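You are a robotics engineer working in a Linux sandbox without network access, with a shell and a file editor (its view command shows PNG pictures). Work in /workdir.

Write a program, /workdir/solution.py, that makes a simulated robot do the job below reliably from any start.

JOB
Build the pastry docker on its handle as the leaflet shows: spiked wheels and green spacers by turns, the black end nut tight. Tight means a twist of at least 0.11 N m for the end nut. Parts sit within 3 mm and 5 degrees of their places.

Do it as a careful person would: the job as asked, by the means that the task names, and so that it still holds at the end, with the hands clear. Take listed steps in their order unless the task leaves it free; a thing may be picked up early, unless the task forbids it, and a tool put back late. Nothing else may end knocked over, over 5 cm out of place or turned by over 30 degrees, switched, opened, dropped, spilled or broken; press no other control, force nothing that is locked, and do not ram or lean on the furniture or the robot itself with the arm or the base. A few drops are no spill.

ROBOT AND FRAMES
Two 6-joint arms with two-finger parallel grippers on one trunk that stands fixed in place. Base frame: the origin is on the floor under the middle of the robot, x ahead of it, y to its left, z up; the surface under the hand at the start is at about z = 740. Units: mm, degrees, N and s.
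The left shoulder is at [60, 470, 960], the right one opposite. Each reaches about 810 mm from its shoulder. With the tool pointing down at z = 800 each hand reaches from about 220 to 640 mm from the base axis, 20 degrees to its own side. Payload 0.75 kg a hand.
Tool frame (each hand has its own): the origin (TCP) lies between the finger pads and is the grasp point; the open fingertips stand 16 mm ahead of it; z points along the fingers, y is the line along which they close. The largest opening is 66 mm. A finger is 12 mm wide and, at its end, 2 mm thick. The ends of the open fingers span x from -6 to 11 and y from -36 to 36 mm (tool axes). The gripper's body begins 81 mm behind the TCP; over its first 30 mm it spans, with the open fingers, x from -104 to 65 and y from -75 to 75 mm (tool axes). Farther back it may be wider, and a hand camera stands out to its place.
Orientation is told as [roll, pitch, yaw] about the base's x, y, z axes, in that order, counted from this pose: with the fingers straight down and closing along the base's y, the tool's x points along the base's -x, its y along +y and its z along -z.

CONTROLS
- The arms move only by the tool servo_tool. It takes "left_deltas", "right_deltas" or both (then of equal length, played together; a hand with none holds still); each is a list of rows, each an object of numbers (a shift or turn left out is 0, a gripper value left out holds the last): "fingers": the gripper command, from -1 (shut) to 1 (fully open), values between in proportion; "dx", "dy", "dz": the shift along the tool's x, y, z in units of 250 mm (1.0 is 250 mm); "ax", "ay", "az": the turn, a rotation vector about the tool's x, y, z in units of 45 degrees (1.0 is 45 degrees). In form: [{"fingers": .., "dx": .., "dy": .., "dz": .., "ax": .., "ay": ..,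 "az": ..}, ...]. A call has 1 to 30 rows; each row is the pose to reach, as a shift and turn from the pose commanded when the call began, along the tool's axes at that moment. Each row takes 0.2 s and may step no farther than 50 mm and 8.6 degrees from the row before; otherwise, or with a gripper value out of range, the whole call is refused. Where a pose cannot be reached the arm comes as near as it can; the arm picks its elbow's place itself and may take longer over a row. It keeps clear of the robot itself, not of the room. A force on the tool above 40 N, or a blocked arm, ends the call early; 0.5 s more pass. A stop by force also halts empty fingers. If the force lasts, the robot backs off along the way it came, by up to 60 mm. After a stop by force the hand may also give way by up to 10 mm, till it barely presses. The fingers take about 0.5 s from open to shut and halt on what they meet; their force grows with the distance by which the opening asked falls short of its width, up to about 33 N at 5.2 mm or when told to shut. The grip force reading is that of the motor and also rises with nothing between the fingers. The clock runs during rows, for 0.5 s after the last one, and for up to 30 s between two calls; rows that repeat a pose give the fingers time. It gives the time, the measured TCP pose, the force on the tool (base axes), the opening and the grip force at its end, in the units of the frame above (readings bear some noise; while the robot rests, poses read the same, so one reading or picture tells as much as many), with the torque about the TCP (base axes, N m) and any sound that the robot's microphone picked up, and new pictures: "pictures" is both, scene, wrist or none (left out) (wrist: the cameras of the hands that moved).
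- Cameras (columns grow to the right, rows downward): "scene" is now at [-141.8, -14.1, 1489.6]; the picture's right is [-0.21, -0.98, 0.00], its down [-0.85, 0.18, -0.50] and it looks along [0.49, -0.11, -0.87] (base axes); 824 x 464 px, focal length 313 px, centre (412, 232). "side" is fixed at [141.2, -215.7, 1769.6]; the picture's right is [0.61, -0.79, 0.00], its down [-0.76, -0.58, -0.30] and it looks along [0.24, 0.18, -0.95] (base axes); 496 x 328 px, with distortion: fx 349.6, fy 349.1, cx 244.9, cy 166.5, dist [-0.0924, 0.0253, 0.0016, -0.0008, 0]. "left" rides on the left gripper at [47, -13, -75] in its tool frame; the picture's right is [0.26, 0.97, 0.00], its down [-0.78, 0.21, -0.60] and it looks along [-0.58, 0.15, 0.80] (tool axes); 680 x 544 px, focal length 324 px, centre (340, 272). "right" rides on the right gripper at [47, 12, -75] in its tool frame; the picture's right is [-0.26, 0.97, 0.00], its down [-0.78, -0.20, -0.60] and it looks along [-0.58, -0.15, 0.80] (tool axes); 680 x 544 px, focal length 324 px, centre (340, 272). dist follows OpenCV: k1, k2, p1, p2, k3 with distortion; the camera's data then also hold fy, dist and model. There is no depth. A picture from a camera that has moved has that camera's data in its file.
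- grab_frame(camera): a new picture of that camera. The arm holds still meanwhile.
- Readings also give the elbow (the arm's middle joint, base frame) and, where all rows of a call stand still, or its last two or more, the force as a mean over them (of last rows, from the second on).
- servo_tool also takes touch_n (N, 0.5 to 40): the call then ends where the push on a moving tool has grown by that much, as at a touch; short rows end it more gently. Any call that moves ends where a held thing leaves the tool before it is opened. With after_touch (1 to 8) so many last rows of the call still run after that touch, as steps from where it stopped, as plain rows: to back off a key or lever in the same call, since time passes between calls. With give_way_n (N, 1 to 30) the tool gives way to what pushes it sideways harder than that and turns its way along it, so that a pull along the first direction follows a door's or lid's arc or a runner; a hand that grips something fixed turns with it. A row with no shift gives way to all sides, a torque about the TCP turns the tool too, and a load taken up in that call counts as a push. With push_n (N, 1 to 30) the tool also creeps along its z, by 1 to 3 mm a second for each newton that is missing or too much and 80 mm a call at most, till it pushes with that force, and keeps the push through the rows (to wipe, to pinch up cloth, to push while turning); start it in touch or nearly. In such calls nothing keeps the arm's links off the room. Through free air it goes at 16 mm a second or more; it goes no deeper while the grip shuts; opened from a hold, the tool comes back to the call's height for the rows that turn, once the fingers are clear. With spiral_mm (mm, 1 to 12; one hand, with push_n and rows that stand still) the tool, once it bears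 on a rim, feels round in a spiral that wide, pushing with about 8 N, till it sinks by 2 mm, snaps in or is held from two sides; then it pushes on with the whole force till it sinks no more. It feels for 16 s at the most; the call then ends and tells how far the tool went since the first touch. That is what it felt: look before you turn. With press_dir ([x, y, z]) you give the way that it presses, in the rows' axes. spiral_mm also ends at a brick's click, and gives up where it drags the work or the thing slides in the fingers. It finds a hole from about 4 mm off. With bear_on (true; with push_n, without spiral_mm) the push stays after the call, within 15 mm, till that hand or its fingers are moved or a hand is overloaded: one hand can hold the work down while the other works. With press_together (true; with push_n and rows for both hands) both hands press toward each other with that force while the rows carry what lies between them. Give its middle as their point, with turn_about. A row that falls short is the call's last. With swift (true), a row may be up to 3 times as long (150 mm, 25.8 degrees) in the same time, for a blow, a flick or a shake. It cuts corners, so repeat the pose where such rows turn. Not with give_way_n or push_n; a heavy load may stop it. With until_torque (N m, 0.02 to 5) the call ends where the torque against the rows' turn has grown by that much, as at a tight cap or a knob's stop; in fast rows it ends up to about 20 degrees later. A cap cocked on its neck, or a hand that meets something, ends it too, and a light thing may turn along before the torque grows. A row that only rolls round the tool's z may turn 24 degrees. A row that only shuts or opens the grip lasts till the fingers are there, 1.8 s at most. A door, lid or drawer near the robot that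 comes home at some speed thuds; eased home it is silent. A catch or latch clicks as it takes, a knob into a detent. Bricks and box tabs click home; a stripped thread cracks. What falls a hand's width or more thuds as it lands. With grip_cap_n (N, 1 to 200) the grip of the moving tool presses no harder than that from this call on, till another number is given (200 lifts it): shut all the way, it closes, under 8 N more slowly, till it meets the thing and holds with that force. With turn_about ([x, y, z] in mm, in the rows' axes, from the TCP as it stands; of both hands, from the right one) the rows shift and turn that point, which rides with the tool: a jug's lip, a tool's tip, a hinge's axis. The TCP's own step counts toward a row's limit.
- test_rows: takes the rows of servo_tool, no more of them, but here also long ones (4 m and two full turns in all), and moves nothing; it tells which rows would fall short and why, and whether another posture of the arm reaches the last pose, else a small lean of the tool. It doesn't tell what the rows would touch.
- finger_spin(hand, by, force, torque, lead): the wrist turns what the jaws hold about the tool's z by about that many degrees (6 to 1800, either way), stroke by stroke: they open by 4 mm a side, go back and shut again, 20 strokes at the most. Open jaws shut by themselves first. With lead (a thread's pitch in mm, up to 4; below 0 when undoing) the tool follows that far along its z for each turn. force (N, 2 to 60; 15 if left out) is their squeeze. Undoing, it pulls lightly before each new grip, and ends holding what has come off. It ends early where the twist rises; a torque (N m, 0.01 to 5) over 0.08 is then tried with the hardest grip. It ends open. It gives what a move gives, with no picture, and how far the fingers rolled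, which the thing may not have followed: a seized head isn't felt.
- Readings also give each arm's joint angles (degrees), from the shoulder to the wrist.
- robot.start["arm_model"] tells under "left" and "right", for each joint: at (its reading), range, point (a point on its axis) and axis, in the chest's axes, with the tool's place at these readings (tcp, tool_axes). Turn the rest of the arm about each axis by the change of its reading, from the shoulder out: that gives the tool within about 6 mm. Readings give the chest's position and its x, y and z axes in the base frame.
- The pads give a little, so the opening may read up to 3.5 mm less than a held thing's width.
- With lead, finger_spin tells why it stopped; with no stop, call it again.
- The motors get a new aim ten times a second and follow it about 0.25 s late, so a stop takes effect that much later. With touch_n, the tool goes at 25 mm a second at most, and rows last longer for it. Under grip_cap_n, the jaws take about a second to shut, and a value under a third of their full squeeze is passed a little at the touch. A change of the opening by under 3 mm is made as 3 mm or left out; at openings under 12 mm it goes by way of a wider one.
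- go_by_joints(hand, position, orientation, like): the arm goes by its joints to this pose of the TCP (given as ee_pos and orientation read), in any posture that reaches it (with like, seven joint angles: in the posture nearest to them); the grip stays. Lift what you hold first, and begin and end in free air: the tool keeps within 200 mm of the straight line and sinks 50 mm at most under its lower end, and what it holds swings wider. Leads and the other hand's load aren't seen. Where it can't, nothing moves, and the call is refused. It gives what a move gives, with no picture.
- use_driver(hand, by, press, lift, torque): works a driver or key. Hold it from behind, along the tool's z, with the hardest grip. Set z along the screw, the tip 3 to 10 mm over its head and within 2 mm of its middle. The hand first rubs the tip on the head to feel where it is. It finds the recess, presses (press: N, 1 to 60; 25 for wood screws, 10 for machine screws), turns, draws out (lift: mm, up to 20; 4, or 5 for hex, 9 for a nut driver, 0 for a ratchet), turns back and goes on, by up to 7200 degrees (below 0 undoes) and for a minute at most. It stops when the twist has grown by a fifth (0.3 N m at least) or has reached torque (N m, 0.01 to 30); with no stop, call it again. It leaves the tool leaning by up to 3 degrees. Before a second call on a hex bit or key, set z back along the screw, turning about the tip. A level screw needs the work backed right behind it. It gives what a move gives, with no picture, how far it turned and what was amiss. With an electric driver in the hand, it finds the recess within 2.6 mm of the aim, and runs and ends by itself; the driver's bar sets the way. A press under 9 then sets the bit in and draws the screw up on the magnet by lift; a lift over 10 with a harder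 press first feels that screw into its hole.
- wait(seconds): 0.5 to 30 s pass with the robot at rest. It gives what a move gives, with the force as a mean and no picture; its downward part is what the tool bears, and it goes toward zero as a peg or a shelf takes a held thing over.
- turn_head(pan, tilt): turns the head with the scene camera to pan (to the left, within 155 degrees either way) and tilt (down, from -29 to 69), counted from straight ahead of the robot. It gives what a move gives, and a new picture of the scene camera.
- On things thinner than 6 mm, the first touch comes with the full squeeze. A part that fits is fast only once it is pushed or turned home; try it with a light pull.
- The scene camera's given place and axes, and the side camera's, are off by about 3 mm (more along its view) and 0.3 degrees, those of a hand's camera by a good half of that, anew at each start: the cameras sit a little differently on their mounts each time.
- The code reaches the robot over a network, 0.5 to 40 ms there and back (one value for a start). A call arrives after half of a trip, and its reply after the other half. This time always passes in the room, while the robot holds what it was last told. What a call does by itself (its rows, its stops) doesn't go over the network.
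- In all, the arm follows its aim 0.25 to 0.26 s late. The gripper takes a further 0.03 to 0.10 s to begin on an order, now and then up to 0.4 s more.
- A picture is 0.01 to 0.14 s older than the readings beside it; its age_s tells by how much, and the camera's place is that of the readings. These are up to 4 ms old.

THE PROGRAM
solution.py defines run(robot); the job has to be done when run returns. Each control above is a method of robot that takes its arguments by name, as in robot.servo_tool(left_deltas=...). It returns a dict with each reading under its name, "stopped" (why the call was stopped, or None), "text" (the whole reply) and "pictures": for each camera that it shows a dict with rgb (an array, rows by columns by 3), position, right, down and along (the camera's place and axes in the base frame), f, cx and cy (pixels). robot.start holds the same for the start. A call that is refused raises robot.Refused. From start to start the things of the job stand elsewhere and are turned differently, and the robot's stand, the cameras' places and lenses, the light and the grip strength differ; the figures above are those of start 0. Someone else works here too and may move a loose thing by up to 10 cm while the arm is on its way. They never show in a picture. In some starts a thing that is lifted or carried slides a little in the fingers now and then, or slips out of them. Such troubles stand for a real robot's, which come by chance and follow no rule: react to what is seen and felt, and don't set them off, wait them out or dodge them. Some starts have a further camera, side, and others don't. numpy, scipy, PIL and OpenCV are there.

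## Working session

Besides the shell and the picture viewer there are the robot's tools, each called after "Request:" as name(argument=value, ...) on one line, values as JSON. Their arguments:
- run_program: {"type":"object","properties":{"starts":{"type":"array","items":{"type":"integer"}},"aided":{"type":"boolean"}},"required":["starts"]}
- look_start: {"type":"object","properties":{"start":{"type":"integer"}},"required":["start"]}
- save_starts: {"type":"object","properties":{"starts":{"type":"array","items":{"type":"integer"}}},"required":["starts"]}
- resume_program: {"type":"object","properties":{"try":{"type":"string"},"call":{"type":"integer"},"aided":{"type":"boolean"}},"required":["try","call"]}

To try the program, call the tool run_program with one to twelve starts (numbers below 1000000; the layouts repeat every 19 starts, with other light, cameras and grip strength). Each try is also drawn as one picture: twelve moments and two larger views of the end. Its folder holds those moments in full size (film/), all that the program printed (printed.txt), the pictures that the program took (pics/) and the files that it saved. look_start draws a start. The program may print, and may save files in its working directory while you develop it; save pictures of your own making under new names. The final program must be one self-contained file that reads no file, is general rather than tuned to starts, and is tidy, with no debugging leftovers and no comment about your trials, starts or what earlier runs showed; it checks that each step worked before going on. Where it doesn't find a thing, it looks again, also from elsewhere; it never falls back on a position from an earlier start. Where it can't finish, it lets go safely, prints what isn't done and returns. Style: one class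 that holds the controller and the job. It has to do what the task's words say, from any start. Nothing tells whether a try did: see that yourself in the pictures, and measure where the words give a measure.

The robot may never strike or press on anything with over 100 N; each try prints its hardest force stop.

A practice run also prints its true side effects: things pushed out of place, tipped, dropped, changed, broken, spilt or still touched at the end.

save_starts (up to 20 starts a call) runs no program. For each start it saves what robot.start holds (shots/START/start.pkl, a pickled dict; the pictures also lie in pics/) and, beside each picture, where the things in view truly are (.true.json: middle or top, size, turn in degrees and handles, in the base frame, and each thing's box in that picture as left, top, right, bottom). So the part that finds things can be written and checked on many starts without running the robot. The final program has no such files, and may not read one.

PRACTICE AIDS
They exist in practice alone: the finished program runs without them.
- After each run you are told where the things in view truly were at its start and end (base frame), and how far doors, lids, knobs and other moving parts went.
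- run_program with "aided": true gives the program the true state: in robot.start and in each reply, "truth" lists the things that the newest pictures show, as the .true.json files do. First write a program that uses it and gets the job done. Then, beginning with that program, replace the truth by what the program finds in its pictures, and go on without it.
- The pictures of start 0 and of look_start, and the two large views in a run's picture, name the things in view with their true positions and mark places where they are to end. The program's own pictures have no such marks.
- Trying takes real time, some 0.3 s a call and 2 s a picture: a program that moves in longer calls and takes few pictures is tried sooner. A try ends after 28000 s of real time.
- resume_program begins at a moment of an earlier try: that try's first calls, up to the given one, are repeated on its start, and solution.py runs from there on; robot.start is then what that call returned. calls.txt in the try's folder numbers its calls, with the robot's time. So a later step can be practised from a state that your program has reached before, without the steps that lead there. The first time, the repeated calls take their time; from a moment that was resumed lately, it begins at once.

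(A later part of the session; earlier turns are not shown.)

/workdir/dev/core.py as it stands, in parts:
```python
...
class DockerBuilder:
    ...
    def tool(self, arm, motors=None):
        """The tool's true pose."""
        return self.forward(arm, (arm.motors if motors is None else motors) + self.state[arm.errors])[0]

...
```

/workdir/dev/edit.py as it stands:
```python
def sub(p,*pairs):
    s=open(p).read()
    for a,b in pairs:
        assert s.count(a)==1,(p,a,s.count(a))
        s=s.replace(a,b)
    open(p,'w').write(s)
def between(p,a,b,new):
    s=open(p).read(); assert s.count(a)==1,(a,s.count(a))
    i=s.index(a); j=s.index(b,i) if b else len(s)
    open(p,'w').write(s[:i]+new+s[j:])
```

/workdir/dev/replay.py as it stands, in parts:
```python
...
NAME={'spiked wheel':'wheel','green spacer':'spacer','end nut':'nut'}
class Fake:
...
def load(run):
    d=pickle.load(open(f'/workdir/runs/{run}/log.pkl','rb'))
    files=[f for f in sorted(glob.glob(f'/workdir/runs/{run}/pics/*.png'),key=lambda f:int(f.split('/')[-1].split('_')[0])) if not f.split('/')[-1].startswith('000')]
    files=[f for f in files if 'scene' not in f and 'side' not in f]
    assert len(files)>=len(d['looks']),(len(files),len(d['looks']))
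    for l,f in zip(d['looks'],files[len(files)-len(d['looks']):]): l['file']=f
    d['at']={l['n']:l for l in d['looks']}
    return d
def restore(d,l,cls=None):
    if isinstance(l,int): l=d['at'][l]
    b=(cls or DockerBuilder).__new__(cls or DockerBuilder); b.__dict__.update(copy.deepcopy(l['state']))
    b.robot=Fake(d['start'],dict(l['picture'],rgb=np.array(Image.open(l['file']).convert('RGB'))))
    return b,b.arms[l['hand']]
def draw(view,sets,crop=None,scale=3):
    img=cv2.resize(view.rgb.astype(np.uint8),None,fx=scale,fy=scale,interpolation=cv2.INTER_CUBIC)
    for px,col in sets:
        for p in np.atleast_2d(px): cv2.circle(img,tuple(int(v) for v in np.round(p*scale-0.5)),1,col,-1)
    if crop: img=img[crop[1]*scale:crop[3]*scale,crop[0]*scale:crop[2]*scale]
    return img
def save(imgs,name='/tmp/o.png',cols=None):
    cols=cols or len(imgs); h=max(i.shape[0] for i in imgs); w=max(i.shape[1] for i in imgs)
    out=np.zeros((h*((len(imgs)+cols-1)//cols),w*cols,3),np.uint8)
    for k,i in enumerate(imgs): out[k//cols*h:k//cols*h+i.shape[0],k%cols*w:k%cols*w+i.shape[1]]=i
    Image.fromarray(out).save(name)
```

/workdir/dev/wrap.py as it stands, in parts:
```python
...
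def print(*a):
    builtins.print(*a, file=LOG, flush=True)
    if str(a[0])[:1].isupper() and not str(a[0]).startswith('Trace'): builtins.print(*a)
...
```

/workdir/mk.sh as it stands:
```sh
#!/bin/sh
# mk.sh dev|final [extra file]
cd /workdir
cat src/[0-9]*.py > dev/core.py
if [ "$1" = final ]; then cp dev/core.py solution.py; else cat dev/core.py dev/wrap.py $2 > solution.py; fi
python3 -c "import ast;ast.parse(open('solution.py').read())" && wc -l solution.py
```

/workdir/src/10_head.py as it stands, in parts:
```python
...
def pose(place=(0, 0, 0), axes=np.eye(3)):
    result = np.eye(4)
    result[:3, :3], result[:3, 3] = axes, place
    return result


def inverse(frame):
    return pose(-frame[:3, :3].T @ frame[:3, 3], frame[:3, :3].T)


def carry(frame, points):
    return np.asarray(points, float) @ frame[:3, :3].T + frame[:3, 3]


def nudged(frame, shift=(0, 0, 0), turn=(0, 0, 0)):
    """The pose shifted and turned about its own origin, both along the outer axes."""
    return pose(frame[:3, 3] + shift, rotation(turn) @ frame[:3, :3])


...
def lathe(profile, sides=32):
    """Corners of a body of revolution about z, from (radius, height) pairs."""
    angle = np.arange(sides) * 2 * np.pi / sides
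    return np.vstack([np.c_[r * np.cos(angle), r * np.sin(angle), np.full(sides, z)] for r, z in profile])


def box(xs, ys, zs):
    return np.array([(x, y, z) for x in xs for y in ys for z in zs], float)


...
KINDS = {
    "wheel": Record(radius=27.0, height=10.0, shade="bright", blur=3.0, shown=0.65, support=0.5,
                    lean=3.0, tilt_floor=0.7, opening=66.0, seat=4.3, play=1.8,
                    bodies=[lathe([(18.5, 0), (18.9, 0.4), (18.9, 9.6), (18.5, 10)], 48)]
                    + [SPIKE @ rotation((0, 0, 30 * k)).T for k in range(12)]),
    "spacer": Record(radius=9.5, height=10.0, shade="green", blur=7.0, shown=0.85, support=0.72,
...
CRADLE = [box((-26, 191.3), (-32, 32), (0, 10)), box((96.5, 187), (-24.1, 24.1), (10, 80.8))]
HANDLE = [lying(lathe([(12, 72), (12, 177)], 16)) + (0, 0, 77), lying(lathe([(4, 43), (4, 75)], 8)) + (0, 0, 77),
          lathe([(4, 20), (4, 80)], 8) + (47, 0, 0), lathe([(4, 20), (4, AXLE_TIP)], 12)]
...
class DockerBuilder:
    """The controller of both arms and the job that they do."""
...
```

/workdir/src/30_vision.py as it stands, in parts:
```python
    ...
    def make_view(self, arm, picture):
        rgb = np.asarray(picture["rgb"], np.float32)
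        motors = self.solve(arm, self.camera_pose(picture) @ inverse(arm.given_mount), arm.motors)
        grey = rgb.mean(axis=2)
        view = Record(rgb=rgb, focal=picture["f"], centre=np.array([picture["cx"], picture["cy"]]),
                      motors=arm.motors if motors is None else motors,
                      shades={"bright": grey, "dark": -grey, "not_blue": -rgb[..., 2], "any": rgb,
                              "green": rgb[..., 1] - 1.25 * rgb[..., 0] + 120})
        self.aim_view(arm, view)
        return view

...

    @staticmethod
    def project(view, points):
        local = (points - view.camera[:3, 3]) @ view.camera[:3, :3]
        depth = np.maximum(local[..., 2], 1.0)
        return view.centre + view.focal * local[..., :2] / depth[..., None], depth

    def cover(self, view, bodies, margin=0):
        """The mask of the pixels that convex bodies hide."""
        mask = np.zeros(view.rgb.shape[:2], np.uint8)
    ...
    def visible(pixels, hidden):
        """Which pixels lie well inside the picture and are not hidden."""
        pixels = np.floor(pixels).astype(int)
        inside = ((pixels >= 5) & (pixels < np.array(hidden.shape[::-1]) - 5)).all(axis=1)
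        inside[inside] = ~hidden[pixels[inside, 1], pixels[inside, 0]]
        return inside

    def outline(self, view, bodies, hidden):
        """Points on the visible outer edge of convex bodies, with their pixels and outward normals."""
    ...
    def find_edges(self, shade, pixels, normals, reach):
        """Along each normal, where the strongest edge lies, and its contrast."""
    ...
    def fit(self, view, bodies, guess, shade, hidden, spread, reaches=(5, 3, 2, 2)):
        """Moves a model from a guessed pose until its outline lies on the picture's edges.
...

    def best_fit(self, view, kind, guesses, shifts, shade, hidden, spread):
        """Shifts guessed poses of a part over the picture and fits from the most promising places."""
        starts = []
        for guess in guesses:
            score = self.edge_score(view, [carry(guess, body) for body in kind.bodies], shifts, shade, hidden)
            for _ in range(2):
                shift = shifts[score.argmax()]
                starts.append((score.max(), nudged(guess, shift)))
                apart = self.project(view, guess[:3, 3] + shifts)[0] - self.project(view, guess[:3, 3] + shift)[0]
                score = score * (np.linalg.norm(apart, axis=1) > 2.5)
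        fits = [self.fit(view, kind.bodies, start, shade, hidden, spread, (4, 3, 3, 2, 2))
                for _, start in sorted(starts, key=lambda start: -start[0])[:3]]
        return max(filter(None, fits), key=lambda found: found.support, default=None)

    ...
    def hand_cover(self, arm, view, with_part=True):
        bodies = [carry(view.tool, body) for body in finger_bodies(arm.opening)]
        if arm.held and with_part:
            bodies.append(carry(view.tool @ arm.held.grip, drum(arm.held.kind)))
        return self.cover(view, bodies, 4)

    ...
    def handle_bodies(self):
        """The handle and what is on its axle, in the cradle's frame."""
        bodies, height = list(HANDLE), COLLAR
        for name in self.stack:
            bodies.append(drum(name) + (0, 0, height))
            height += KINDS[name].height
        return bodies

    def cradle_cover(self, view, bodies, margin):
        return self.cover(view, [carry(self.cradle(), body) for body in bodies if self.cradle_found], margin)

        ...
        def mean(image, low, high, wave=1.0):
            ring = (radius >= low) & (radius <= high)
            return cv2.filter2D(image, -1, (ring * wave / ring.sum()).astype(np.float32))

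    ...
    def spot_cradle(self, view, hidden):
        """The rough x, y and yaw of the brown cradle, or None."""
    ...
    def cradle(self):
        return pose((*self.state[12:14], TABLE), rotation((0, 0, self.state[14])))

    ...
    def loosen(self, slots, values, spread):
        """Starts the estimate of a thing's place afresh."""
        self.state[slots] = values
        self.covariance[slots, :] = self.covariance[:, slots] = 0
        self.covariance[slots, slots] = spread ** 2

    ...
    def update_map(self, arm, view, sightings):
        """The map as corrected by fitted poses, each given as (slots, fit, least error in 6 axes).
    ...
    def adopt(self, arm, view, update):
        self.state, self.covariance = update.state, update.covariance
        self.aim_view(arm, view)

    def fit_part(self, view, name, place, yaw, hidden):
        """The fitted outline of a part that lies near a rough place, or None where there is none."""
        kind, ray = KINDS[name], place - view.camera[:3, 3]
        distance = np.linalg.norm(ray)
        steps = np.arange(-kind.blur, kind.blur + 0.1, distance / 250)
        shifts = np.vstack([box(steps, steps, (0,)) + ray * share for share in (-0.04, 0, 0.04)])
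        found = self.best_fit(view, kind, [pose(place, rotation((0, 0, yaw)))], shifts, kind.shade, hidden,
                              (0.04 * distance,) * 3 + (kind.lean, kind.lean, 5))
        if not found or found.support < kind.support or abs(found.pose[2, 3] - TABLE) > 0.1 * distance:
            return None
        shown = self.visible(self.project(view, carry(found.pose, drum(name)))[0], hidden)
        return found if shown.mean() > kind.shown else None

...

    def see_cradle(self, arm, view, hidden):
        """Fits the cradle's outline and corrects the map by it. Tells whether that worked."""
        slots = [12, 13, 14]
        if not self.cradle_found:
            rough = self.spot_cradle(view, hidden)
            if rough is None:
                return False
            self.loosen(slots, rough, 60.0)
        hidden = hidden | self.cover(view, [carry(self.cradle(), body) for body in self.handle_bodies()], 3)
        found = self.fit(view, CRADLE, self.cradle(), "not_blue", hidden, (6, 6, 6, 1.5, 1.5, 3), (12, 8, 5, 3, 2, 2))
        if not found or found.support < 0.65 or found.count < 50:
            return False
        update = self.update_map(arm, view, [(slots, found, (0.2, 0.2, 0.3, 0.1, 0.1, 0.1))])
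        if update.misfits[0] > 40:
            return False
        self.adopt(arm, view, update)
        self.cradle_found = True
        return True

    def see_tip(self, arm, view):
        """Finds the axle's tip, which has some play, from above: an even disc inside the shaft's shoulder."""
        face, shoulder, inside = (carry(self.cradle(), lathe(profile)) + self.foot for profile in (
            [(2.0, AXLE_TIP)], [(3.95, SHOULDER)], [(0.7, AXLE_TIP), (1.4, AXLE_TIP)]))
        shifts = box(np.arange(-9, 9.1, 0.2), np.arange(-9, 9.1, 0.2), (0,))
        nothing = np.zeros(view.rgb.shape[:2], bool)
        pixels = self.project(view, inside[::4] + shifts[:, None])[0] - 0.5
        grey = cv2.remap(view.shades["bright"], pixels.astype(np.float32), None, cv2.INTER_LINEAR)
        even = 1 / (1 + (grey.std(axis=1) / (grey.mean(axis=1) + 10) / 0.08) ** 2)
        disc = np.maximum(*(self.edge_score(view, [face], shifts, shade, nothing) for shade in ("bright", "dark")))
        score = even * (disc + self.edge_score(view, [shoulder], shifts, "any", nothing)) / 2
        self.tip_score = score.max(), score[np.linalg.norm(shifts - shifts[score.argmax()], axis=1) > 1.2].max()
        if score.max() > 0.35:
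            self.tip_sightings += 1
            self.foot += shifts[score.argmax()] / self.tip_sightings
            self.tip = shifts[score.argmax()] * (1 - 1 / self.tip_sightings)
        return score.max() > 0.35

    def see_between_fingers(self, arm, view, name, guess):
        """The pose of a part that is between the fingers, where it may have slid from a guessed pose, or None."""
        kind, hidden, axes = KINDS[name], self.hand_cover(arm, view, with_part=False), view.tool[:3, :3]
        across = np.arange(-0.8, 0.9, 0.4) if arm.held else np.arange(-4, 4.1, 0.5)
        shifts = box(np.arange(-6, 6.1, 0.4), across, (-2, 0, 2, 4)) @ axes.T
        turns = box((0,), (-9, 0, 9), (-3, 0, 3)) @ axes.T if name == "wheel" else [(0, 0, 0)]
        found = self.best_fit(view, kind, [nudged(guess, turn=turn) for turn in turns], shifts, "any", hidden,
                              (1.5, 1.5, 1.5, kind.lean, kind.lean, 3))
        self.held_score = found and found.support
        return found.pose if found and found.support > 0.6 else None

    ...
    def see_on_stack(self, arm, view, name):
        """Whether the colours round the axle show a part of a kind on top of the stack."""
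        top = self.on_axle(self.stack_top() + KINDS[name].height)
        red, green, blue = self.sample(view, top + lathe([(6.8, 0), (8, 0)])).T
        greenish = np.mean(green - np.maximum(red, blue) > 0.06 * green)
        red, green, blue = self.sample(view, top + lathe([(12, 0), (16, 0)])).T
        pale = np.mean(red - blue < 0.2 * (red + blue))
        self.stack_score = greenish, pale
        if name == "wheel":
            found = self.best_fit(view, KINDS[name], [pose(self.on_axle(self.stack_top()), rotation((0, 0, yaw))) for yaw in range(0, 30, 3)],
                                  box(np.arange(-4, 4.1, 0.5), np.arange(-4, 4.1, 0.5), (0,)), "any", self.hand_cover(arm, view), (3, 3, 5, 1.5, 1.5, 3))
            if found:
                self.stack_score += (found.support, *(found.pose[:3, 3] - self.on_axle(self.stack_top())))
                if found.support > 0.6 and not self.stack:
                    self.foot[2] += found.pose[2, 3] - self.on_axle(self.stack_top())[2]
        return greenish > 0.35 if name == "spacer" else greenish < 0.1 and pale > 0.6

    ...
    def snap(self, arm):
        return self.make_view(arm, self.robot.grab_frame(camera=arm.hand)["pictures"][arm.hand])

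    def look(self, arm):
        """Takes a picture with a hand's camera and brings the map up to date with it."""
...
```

```bash
cd /workdir && cat > dev/keep.sh <<'EOF'
#!/bin/sh
for r in /workdir/runs/$1*; do [ -d $r/kept ] || { mkdir $r/kept; cp $r/pics/*.png $r/kept/; }; done
EOF
chmod +x dev/keep.sh; dev/keep.sh 024; sed -i "s#/pics/\*.png#/kept/*.png#" dev/replay.py; du -sh runs/024_start20/kept; ls runs/024_start20/kept | wc -l; python3 dev/t39.py 024 | cut -c1-260; for r in runs/024*; do echo $r $(grep "stack wheel" $r/log.txt | sed 's/.*stack wheel//; s/ //g' | tr '\n' ' '); done
```

```text
51M	runs/024_start20/kept
108
024_start20 dz 4.0 +- 0.4 tilt 1.0 tip [ 0.23 -0.32] sd [0.39 0.77] score 58.0 67.5 2nd 41.0 []
024_start21 dz 3.2 +- 0.5 tilt 1.0 tip [-0.09 -0.52] sd [0.4  1.04] score 70.0 75.0 2nd 43.0 []
024_start27 dz 4.2 +- 0.5 tilt 1.5 tip [0.14 0.02] sd [0.58 1.23] score 49.0 63.5 2nd 45.0 [('307', '-0.8 -0.4 2.1 -0. -0. 0.2', '23.4')]
024_start29 dz -1.4 +- 0.3 tilt 1.0 tip [-0.19  0.7 ] sd [0.42 0.44] score 61.0 72.0 2nd 45.0 [('50', '-1. -0.3 2.7 0. 0.1 1.9', '17.2'), ('131', '-0.8 -0.2 3.4 -0.4 -12. -0.6', '51.2'), ('187', '-0.7 -0.2 3.3 0.3 -9.3 -0.2', '51.2')]
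024_start30 dz -1.0 +- 0.8 tilt 0.5 tip [-0.33  0.58] sd [0.59 0.37] score 60.0 82.5 2nd 42.0 [('161', '-0.6 0. 1.9 -0.2 -11.1 0.1', '51.3'), ('179', '-0.2 -0.1 1.8 0. 0. 0.6', '17.8')]
024_start33 dz -0.5 +- 0.5 tilt 0.0 tip [-0.32  0.07] sd [0.63 0.67] score 54.0 78.0 2nd 47.0 [('241', '0.3 -0.2 -2.2 0. -0. -0.6', '24.0')]
024_start34 dz -1.6 +- 0.3 tilt 1.0 tip [0.19 0.74] sd [0.44 0.41] score 73.0 79.0 2nd 47.0 []
024_start35 dz -0.0 +- 1.1 tilt 1.0 tip [-0.41  0.64] sd [0.42 0.4 ] score 67.0 76.5 2nd 46.0 [('270', '-1.3 0.1 2.9 -1. -15.7 -0.6', '51.4')]
024_start36 dz -2.8 +- 0.8 tilt 1.0 tip [ 0.09 -0.09] sd [0.56 0.87] score 62.0 82.0 2nd 48.0 [('238', '-0.5 -0.2 2. -0. 0. -0.3', '18.1')]
024_start37 dz 4.2 +- 0.6 tilt 1.0 tip [-0.49 -0.21] sd [0.45 0.66] score 51.0 81.5 2nd 47.0 [('87', '-0.1 0.5 1.8 -6.1 -1.1 0.3', '50.7'), ('144', '-0.3 -0.2 1.7 -0.9 -10.3 -0.1', '51.3')]
runs/024_start20 True[0.0,1.0,0.88,2.8,1.3,4.64] False[0.78,0.95,0.91,2.71,1.16,-18.98] False[0.64,0.92,0.88,2.72,1.62,-19.18] True[0.0,1.0,0.82,1.74,1.12,0.59] True[0.0,1.0,0.77,1.55,1.85,0.24] False[0.59,0.86,0.54,-0.61,1.22,-11.78] False[0.48,0.94,0.55,-2.38,4.7,-3.37] False[0.56,0.81,0.53,-2.41,1.45,-6.85] False[0.47,0.94,0.46,-1.59,4.12,-5.86] True[0.0,1.0,0.81,1.17,0.75,0.31] True[0.0,1.0,0.84,0.91,1.7,-0.82]
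runs/024_start21 True[0.0,1.0,0.88,2.78,1.17,4.21] True[0.0,1.0,0.81,2.08,0.85,0.26] True[0.0,1.0,0.82,0.91,1.2,-0.13] True[0.0,1.0,0.93,0.6,1.13,-0.42] True[0.0,1.0,0.84,1.18,0.83,0.4]
runs/024_start27 True[0.0,1.0,0.89,1.6,1.83,4.72] True[0.0,1.0,0.81,1.94,1.71,0.61] True[0.0,1.0,0.84,0.65,0.65,1.12] False[0.56,0.86,0.45,-1.79,2.88,-6.03] False[0.56,0.97,0.4,-2.61,3.83,-4.63] True[0.0,1.0,0.81,1.53,1.22,-0.4] True[0.0,1.0,0.83,-0.35,0.26,0.63]
runs/024_start29 True[0.0,1.0,0.9,1.02,0.27,0.72] True[0.0,1.0,0.78,0.83,-0.05,-0.42] True[0.0,1.0,0.81,0.24,-1.03,-0.61] True[0.0,1.0,0.88,0.43,-0.78,-0.56] True[0.0,1.0,0.84,0.2,0.6,-0.66]
runs/024_start30 True[0.0,1.0,0.87,0.19,-0.1,-0.34] True[0.0,1.0,0.81,-0.74,-0.48,0.06] True[0.0,1.0,0.84,0.01,-0.36,-0.28] True[0.0,1.0,0.91,0.34,-0.16,-0.83] True[0.0,1.0,0.86,-0.15,0.54,-0.98]
runs/024_start33 True[0.0,1.0,0.87,0.04,0.07,0.34] True[0.0,1.0,0.82,-0.59,-0.46,0.3] True[0.0,1.0,0.83,-0.34,-1.8,-0.1] True[0.0,1.0,0.89,-0.07,-0.9,-0.81] True[0.0,1.0,0.87,0.52,-0.44,-0.92]
runs/024_start34 True[0.0,1.0,0.88,1.01,0.46,-1.5] True[0.0,1.0,0.85,-0.21,-0.72,0.61] True[0.0,1.0,0.85,0.99,0.02,-0.21] True[0.0,1.0,0.88,0.52,0.1,-0.7] True[0.0,1.0,0.89,0.6,-0.43,-0.46]
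runs/024_start35 True[0.0,1.0,0.84,0.19,0.26,1.42] True[0.0,1.0,0.78,-0.07,-0.16,0.46] False[0.61,0.92,0.62,-2.75,-0.12,-10.23] False[0.56,1.0,0.56,-2.71,1.39,-8.68] True[0.0,1.0,0.8,-0.47,-0.63,-0.21] True[0.0,1.0,0.8,0.2,-0.62,-0.6] True[0.0,1.0,0.87,0.93,-0.66,-0.86]
runs/024_start36 True[0.0,1.0,0.9,2.89,0.44,-1.78] True[0.0,1.0,0.82,1.32,0.87,-0.27] True[0.0,1.0,0.84,0.9,-1.12,0.08] True[0.0,1.0,0.89,1.11,0.29,-0.95] True[0.0,1.0,0.87,0.84,1.13,-1.19]
runs/024_start37 True[0.0,1.0,0.88,1.12,1.69,3.91] True[0.0,1.0,0.81,-0.69,2.07,0.52] True[0.0,1.0,0.83,0.4,1.65,0.65] True[0.0,1.0,0.89,0.33,1.37,0.45] True[0.0,1.0,0.87,-0.0,0.91,-0.22]
```

```bash
cd /workdir && cat > dev/t40.py <<'EOF'
from replay import *
imgs=[]
for a in sys.argv[1:]:
    run,n=a.split(':'); d=load('024_start'+run); b,arm=restore(d,int(n))
    view=b.look(arm)
    hidden=b.hand_cover(arm,view)|b.cradle_cover(view,b.handle_bodies(),3)
    px=b.outline(view,[carry(b.cradle(),x) for x in CRADLE],hidden)[1]
    px2=b.outline(view,[carry(b.cradle(),x) for x in HANDLE],b.hand_cover(arm,view))[1]
    c=px.mean(0).astype(int)
    imgs.append(draw(view,[(px[::2],(255,0,0)),(px2[::4],(0,0,255))],(max(c[0]-110,0),max(c[1]-150,0),c[0]+110,c[1]+190),scale=2))
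save(imgs,cols=3)
EOF
python3 dev/t40.py 20:20 21:20 27:20 37:20 36:16 29:16
```

```text
(no output)
```

View /tmp/o.png

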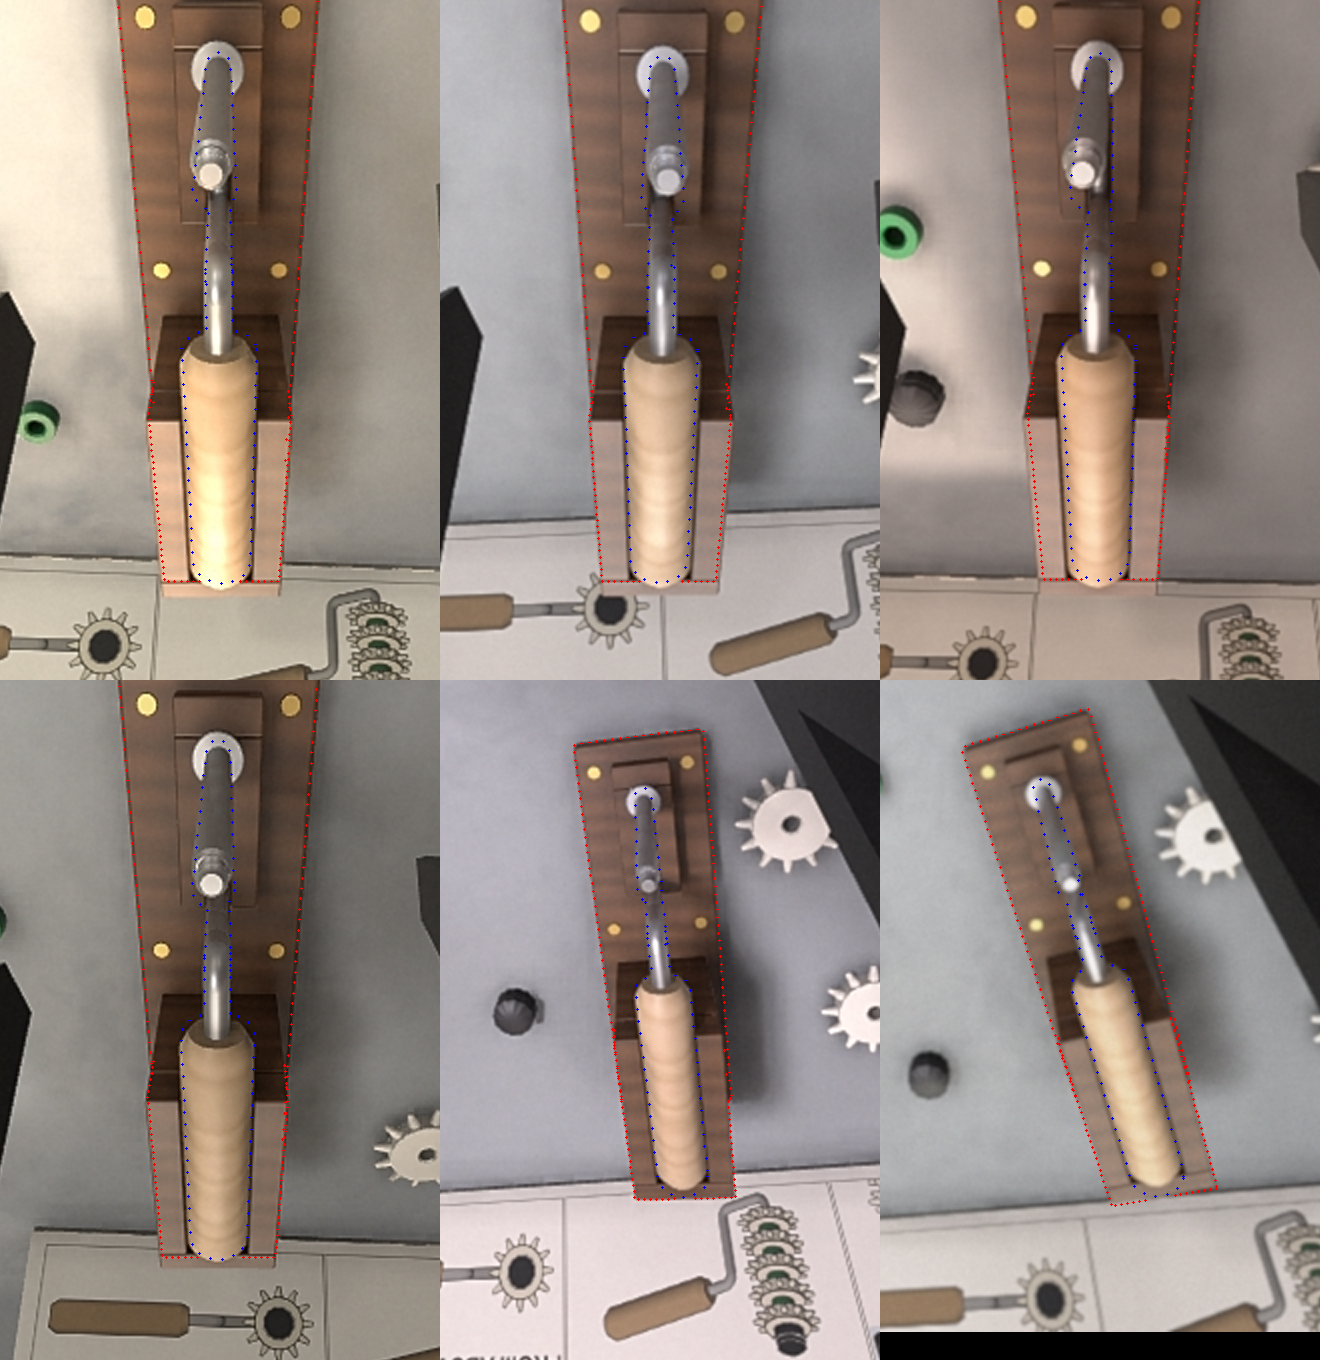

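```bash
cd /workdir && grep "look\|Setback" runs/024_start36/log.txt | head -22 | cut -c1-150 | tail -17; cat > dev/t41.py <<'EOF'
from replay import *
# stud places in the cradle's frame, from starts in which the outline fit was sound
out=[]
for run in (29,30,33,34,35):
  d=load(f'024_start{run}')
  for n in (18,20,22):
    b,arm=restore(d,n); view=b.look(arm)
    hidden=b.hand_cover(arm,view)|b.cradle_cover(view,b.handle_bodies(),3)
    f=b.fit(view,CRADLE,b.cradle(),'not_blue',hidden,(6,6,6,1.5,1.5,3),(3,2,2,2))
    row=[]
    for c in [(-13,24),(-13,-24),(75,24),(75,-24)]:
        k=Record(bodies=[lathe([(3.6,10.3)],24)])
        g=b.best_fit(view,k,[f.pose@pose((*c,0))],box(np.arange(-9,9,.5),np.arange(-4,4,.5),(0,)),'bright',b.hand_cover(arm,view),(2,2,.01,.01,.01,.01))
        p=carry(inverse(f.pose),g.pose[:3,3]); pts,px,nr=b.outline(view,[carry(g.pose,k.bodies[0])],hidden*False)
        off=b.find_edges(view.shades['bright'],px,nr,2)[0].mean()*b.project(view,pts)[1].mean()/view.focal
        row+=[*p[:2],3.6+off]
    out.append(row); print(run,n,np.array(row))
print(np.mean(out,0))
EOF
python3 dev/t41.py
```

```text
[16 t=23] look right at [ 302.2 -151.6  977.5] moved [ 1.   0.1 -2.1 -0.1 -0.5 -0.3] cradle True [ 4.7 -2.  -0.3]  w[ 5 -3] w[ 6 -3] s[ 4 -3] s[ 4 -2]
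[18 t=26] look right at [ 372.4 -146.3  940.8] moved [ 0.2 -0.4  0.4 -0.1 -0.   0.1] cradle False [ 5.  -2.  -0.2]  w[ 5 -3] w[ 6 -3] s[ 5 -3] map nss
[20 t=27] look right at [ 372.8 -147.3  914.5] moved [-0.1 -0.5  0.3  0.  -0.  -0. ] cradle False [ 5.  -2.2 -0.3]  w[ 5 -3] w[ 7 -3] s[ 5 -4] map nss
[22 t=29] look right at [ 373.2 -147.8  899. ] moved [-0.2 -0.3  0.3 -0.   0.1 -0. ] cradle False [ 4.7 -2.5 -0.3]  w[ 4 -3] s[ 4 -4] map nsssswwwww 0
Setback: the handle's cradle is not where it was seen.
[27 t=36] look left at [289.5 191.1 990.8] moved [-0.6 -0.   0.8 -0.1 -0.  -0.1] cradle False [ 4.8 -2.5 -0.3]  w[ 5 -3] map nsssswwwww 0.9s
[29 t=39] look left at [399.5 128.4 948.8] moved [ 0.4 -0.1 -1.1  0.1  0.   0. ] cradle False [ 4.8 -2.5 -0.3]  w[ 4 -4] w[ 4 -3] map nsssswwwww 0.9s
[31 t=41] look left at [309.5  60.5 959. ] moved [ 0.3  0.4  0.5  0.1 -0.1  0.1] cradle False [ 4.8 -2.2 -0.3]  w[ 7 -3] w[ 6 -3] w[ 4 -2] w[ 4 -2] ma
[35 t=48] look right at [ 289.2 -339.5  991.1] moved [-0.3  1.   1.3  0.3 -0.1  0. ] cradle False [ 4.9 -2.6 -0.2]  s[ 5 -4] s[ 5 -4] s[ 4 -4] n[ 5 -3
[37 t=50] look right at [ 418.6 -289.8  959.7] moved [ 0.5  0.4 -0.8 -0.1  0.1  0. ] cradle False [ 4.8 -2.4 -0.3]  w[ 4 -3] s[ 5 -4] s[ 4 -4] n[ 5 -3
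[39 t=54] look right at [ 303.3 -151.3  977.5] moved [ 0.6 -1.3 -1.5 -0.1 -0.1 -0. ] cradle True [ 4.6 -2.6 -0.3]  w[ 4 -3] w[ 6 -3] w[ 5 -3] s[ 4 -4]
[41 t=57] look right at [ 372.1 -146.8  941. ] moved [-0.5  0.2 -0.5 -0.  -0.5  0.1] cradle True [ 5.7 -2.2 -0.3]  w[ 5 -3] w[ 7 -2] s[ 6 -3] map nsss
[43 t=58] look right at [ 373.5 -146.4  913. ] moved [ 0.7  0.4 -0.9  0.  -0.2 -0. ] cradle True [ 6.4 -1.6 -0.3]  w[ 6 -3] w[ 8 -2] s[ 6 -2] map nsss
[45 t=60] look right at [ 374.5 -146.7  897.5] moved [ 0.5  0.1 -0.4 -0.  -0.1 -0. ] cradle True [ 6.8 -1.2 -0.2]  w[ 6 -3] s[ 7 -1] map nsssswwwww 0.
[47 t=65] look right at [404.6 -87.  820.5] moved [ 1.  -1.7  2.4  0.  -0.  -0.2] cradle False [ 6.4 -1.7 -0.2]  w[ 6 -3] map nsssswwwww 0.5s
[49 t=67] look right at [404.8 -87.7 780.8] moved [ 0.3 -0.5  1.2  0.1  0.  -0.1] cradle False [ 5.8 -2.3 -0.3]  w[ 5 -4] map nsssswwwww 0.5s
[69 t=93] look right at [ 466.3 -379.7  819.4] moved [ 1.5  1.5  3.5  0.3 -0.4 -0.5] cradle False [ 5.8 -1.3 -0.2]  s[ 6 -3] s[ 6 -3] n[ 6 -3] map nss
29 18 [-12.1   22.92   3.05 -12.13 -23.33   3.07  75.77  23.06   3.24  75.76 -23.37   3.2 ]
29 20 [-12.13  22.96   3.04 -12.13 -23.36   3.16  75.7   23.16   3.24  75.75 -23.41   3.29]
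29 22 [-12.08  22.87   3.02 -12.04 -23.34   3.07  75.7   23.06   3.23  75.69 -23.26   3.2 ]
30 18 [-12.08  23.06   3.01 -12.01 -23.4    3.08  75.97  23.2    3.16  75.94 -23.32   3.14]
30 20 [-12.04  23.08   2.98 -12.03 -23.28   3.02  75.84  23.27   3.13  75.86 -23.19   3.15]
30 22 [-11.97  23.07   3.   -11.96 -23.3    3.04  75.82  23.22   3.12  75.85 -23.23   3.13]
33 18 [-12.21  23.05   3.1  -12.19 -23.5    3.13  75.97  23.25   3.23  76.06 -23.36   3.15]
33 20 [-12.07  23.06   3.04 -12.1  -23.38   3.1   75.9   23.2    3.13  75.88 -23.38   3.09]
33 22 [-12.12  23.07   3.02 -12.11 -23.38   3.04  75.76  23.22   3.16  75.74 -23.29   3.14]
34 18 [-12.13  22.81   2.99 -12.07 -23.31   3.03  75.69  23.25   3.07  75.61 -23.17   3.07]
34 20 [-12.19  22.91   2.99 -12.19 -23.25   3.05  75.6   23.14   3.08  75.6  -23.28   3.04]
34 22 [-12.    22.9    2.97 -11.91 -23.26   3.03  75.74  23.19   3.2   75.76 -23.26   3.06]
35 18 [-12.01  23.02   3.08 -12.   -23.43   3.04  75.97  23.09   3.2   76.03 -23.45   3.08]
35 20 [-12.16  23.1    3.05 -12.13 -23.43   3.05  75.93  23.28   3.1   75.9  -23.31   3.14]
35 22 [-12.24  23.06   3.03 -12.21 -23.41   3.03  75.77  23.31   3.14  75.76 -23.29   3.18]
[-12.1   23.     3.02 -12.08 -23.36   3.06  75.81  23.19   3.16  75.81 -23.3    3.14]
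```

```bash
cd /workdir && python3 - <<'EOF'
import sys; sys.path.insert(0,'dev')
from edit import *
sub('src/10_head.py',
 ("HANDLE = [lying","STUDS = [lathe([(3.05, 10.3)], 24) + place for place in box((-12.1, 75.8), (-23.2, 23.2), (0,))]\nHANDLE = [lying"))
sub('src/30_vision.py',
 ('''    def best_fit(self, view, kind, guesses, shifts, shade, hidden, spread):
        """Shifts guessed poses of a part over''','''    def best_fit(self, view, bodies, guesses, shifts, shade, hidden, spread):
        """Shifts guessed poses of a model over'''),
 ("[carry(guess, body) for body in kind.bodies], shifts","[carry(guess, body) for body in bodies], shifts"),
 ("fits = [self.fit(view, kind.bodies, start,","fits = [self.fit(view, bodies, start,"),
 ("self.best_fit(view, kind, [pose(place","self.best_fit(view, kind.bodies, [pose(place"),
 ("self.best_fit(view, kind, [nudged","self.best_fit(view, kind.bodies, [nudged"),
 ("self.best_fit(view, KINDS[name], [pose","self.best_fit(view, KINDS[name].bodies, [pose"))
between('src/30_vision.py','    def see_cradle(','    def see_tip(','''    def see_cradle(self, arm, view, hidden):
        """Fits the cradle's four brass studs, then its base, and corrects the map. Tells whether that worked."""
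        slots, blur, yaws = [12, 13, 14], 10, (0,)
        if not self.cradle_found:
            rough, blur, yaws = self.spot_cradle(view, hidden), 32, (-6, -4, -2, 0, 2, 4, 6)
            if rough is None:
                return False
            self.loosen(slots, rough, 60.0)
        guesses = [nudged(self.cradle(), turn=(0, 0, yaw)) for yaw in yaws]
        studs = self.best_fit(view, STUDS, guesses, self.shifts_round(view, guesses[0][:3, 3], blur), "warm", hidden,
                              (8, 8, 8, 1.5, 1.5, 3))
        self.stud_score = studs and studs.support
        if not studs or studs.support < 0.8:
            return False
        if not self.visible(self.project(view, carry(studs.pose, np.vstack(STUDS)))[0], hidden).all():
            return False
        hidden = hidden | self.cover(view, [carry(studs.pose, body) for body in CRADLE[1:] + self.handle_bodies()], 5)
        base = self.fit(view, CRADLE[:1], studs.pose, "not_blue", hidden, (1, 1, 2, 1, 1, 1), (3, 2, 2))
        fits = [studs, base] if base and base.support > 0.7 else [studs]
        update = self.update_map(arm, view, [(slots, found, (0.2, 0.2, 0.4, 0.2, 0.2, 0.1)) for found in fits])
        self.stud_score = studs.support, base and base.support, *update.misfits
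        if max(update.misfits) > 40:
            return False
        self.adopt(arm, view, update)
        self.cradle_found = True
        return True

''')
sub('src/30_vision.py',
 ('''"not_blue": -rgb[..., 2], "any": rgb,''','''"not_blue": -rgb[..., 2], "warm": rgb[..., 1], "any": rgb,'''),
 ('''    def fit_part(self, view,''','''    @staticmethod
    def shifts_round(view, place, blur):
        """Shifts of a rough place along the table, about a pixel apart, at three distances from the camera."""
        ray = place - view.camera[:3, 3]
        steps = np.arange(-blur, blur + 0.1, np.linalg.norm(ray) / 250)
        return np.vstack([box(steps, steps, (0,)) + ray * share for share in (-0.04, 0, 0.04)])

    def fit_part(self, view,'''),
 ('''        kind, ray = KINDS[name], place - view.camera[:3, 3]
        distance = np.linalg.norm(ray)
        steps = np.arange(-kind.blur, kind.blur + 0.1, distance / 250)
        shifts = np.vstack([box(steps, steps, (0,)) + ray * share for share in (-0.04, 0, 0.04)])
''','''        kind, distance = KINDS[name], np.linalg.norm(place - view.camera[:3, 3])
        shifts = self.shifts_round(view, place, kind.blur)
'''))
EOF
./mk.sh dev; cat > dev/t42.py <<'EOF'
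from replay import *
def step(b,l):
    arm=b.arms[l['hand']]; old=l['state']['arms'][l['hand']]
    arm.motors,arm.opening,arm.held=old.motors,old.opening,copy.deepcopy(old.held)
    b.robot.picture=dict(l['picture'],rgb=np.array(Image.open(l['file']).convert('RGB')))
    return arm
def true_cradle(d):
    t=[t for l in d['looks'] for t in l['truth'] if t['name']=='docker handle'][0]; a=np.radians(t['yaw']+90)
    return np.r_[np.array(t['centre'][:2])-83.6*np.array([np.cos(a),np.sin(a)]),t['yaw']+90]
def measured(d,verbose=False):
    b=DockerBuilder(Fake(d['start']))
    for l in d['looks'][:9]:
        arm=step(b,l); b.stud_score=None; t0=time.time(); v=b.look(arm)
        if verbose and b.stud_score is not None: print('   ',l['n'],l['hand'],v.shows_cradle,np.array(b.stud_score,float),b.state[12:15]-true_cradle(d),'%.1fs'%(time.time()-t0))
    return b
if __name__=='__main__':
  for run in sorted(glob.glob('runs/'+sys.argv[1]+'*')):
    d=load(run[5:]); b=measured(d,len(sys.argv)>2); dz=[]; tips=[]
    for l in d['looks'][9:]:
        old=l['state']['arms']['right']
        if l['hand']!='right' or not old.held: continue
        arm=b.arms['right']; arm.motors=old.motors; p=(b.tool(arm)@old.held.grip)[:3,3]+(0,0,KINDS[old.held.kind].height/2)
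        if p[2]<870 or np.linalg.norm(p[:2]-b.state[12:14])<25: continue
        t=min([t for t in l['truth'] if NAME.get(t['name'])==old.held.kind],key=lambda t:np.linalg.norm(p-t['centre'])); dz.append(p[2]-t['centre'][2])
        if len(tips)<2: step(b,l); b.foot*=0; b.tip_sightings=0; b.see_tip(arm,b.snap(arm)); tips.append(np.r_[b.foot[:2],b.tip_score])
    print(run[5:],'dz %.1f'%np.mean(dz),*tips)
EOF
python3 dev/t42.py 024 v
```

```text
1496 solution.py
    16 right True [1.   1.   0.57 1.65] [ 1.53 -3.4  -0.19] 1.2s
    18 right True [1.   0.99 0.36 0.64] [ 0.94 -3.88 -0.16] 0.5s
    20 right True [1.   0.99 0.28 3.35] [ 0.81 -3.98 -0.22] 0.5s
    22 right True [1.   1.   0.23 1.64] [ 0.39 -4.27 -0.28] 0.5s
024_start20 dz -0.9 [-1.   -0.2   0.65  0.38] [-0.2  -1.    0.76  0.34]
    16 right True [1.   0.99 0.1  0.34] [-0.07 -1.88 -0.12] 1.2s
    18 right True [1.   0.99 0.41 0.74] [-0.77 -2.76 -0.04] 0.5s
    20 right True [1.   0.99 0.31 0.25] [-1.64 -3.07 -0.11] 0.5s
    22 right True [1.   0.99 0.43 0.34] [-1.92 -3.09 -0.15] 0.5s
024_start21 dz -0.8 [-0.4  -0.4   0.74  0.44] [0.8  1.2  0.84 0.34]
    16 right True [1.   0.99 1.32 0.67] [-3.02 -0.08  1.49] 1.1s
    18 right True [1.   0.99 1.39 1.15] [-3.02  0.16  1.16] 0.5s
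    20 right True [1.   0.99 0.8  1.21] [-2.8   0.42  1.04] 0.4s
    22 right True [1.   0.99 0.81 2.02] [-3.    0.37  0.92] 0.4s
024_start27 dz -0.5 [-0.4   1.    0.51  0.38] [-0.4  -1.2   0.75  0.47]
    16 right True [1.   0.98 1.44 0.5 ] [ 3.15 -0.82 -0.31] 1.2s
    18 right True [1.   0.98 1.48 1.12] [ 3.19 -1.02 -0.61] 0.5s
    20 right True [1.   0.98 1.24 0.96] [ 3.14 -0.82 -0.64] 0.4s
    22 right True [1.   0.98 1.87 1.04] [ 3.19 -0.63 -0.64] 0.4s
024_start29 dz -1.1 [-1.4  -0.    0.69  0.42] [-0.2   1.    0.77  0.43]
    14 right False 0.9696969696969697 [22.4   2.83 -4.  ] 1.1s
    16 right False 0.782608695652174 [ 2.4  -1.17 -1.  ] 1.2s
    18 right True [1.   0.98 0.43 0.74] [ 5.07 -1.29 -0.91] 1.1s
    20 right True [1.   0.98 0.44 1.02] [ 4.84 -1.33 -0.92] 0.4s
    22 right True [1.   0.98 0.3  0.52] [ 4.67 -1.27 -0.94] 0.4s
024_start30 dz -1.0 [-1.   -0.    0.79  0.42] [-1.4  1.2  0.9  0.4]
    14 right False 1.0 [-0.51  2.38 -3.  ] 1.2s
    16 right True [1.   1.   1.6  1.44] [ 1.08  0.45 -0.31] 1.2s
    18 right True [1.   0.99 0.72 2.66] [ 0.53  0.66 -0.31] 0.5s
    20 right True [1.   0.99 0.31 1.19] [ 0.78  0.93 -0.29] 0.4s
    22 right True [1.   0.99 0.48 1.27] [ 0.75  0.96 -0.3 ] 0.4s
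024_start33 dz -1.1 [-0.8  -1.2   0.78  0.44] [-1.2  -0.6   0.86  0.46]
    16 right True [1.   0.96 0.88 0.69] [ 0.23 -0.65  0.76] 1.2s
    18 right True [1.   0.95 0.56 3.24] [ 0.38 -0.5   0.7 ] 0.5s
    20 right True [1.   0.92 0.68 0.81] [ 0.17 -0.37  0.7 ] 0.4s
    22 right True [0.99 0.91 0.72 0.76] [ 0.4  -0.11  0.72] 0.4s
024_start34 dz -0.7 [-1.4   0.2   0.76  0.46] [-1.4   0.8   0.85  0.48]
    14 right True [0.84 1.   6.66 9.76] [-3.68 -2.43 -0.28] 1.1s
    16 right True [1.   1.   1.41 0.3 ] [ 0.69 -2.24  0.03] 0.6s
    18 right True [1.   0.97 0.51 0.62] [ 0.33 -2.54  0.03] 0.5s
    20 right True [1.   0.96 0.83 1.54] [ 0.23 -2.49  0.03] 0.5s
    22 right True [1.   0.96 0.54 1.06] [ 0.39 -2.32  0.06] 0.4s
024_start35 dz -0.4 [-1.2   0.2   0.75  0.41] [-0.8   1.6   0.83  0.48]
    16 right True [1.   0.94 1.02 5.35] [ 4.53 -2.19 -0.32] 1.2s
    18 right True [1.   0.91 0.82 1.45] [ 4.47 -2.22 -0.29] 0.5s
    20 right True [1.   0.9  0.97 1.41] [ 4.6  -2.08 -0.31] 0.4s
    22 right True [1.   0.89 1.04 1.77] [ 4.64 -1.94 -0.31] 0.4s
024_start36 dz -1.3 [-1.   -0.4   0.77  0.48] [-0.2  -0.    0.89  0.38]
    14 right True [0.88 1.   3.23 3.35] [ 0.05  2.03 -0.33] 1.1s
    16 right False 0.9090909090909091 [ 0.46  2.07 -0.12] 0.5s
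    18 right True [1.   0.99 1.22 0.41] [ 2.39  2.22 -0.34] 0.5s
    20 right True [1.   0.98 0.71 1.02] [ 2.55  2.37 -0.3 ] 0.4s
    22 right True [1.   0.98 0.61 1.69] [ 2.45  2.35 -0.3 ] 0.4s
024_start37 dz -0.1 [-0.8  -0.    0.69  0.4 ] [-0.8  -2.    0.88  0.43]
```

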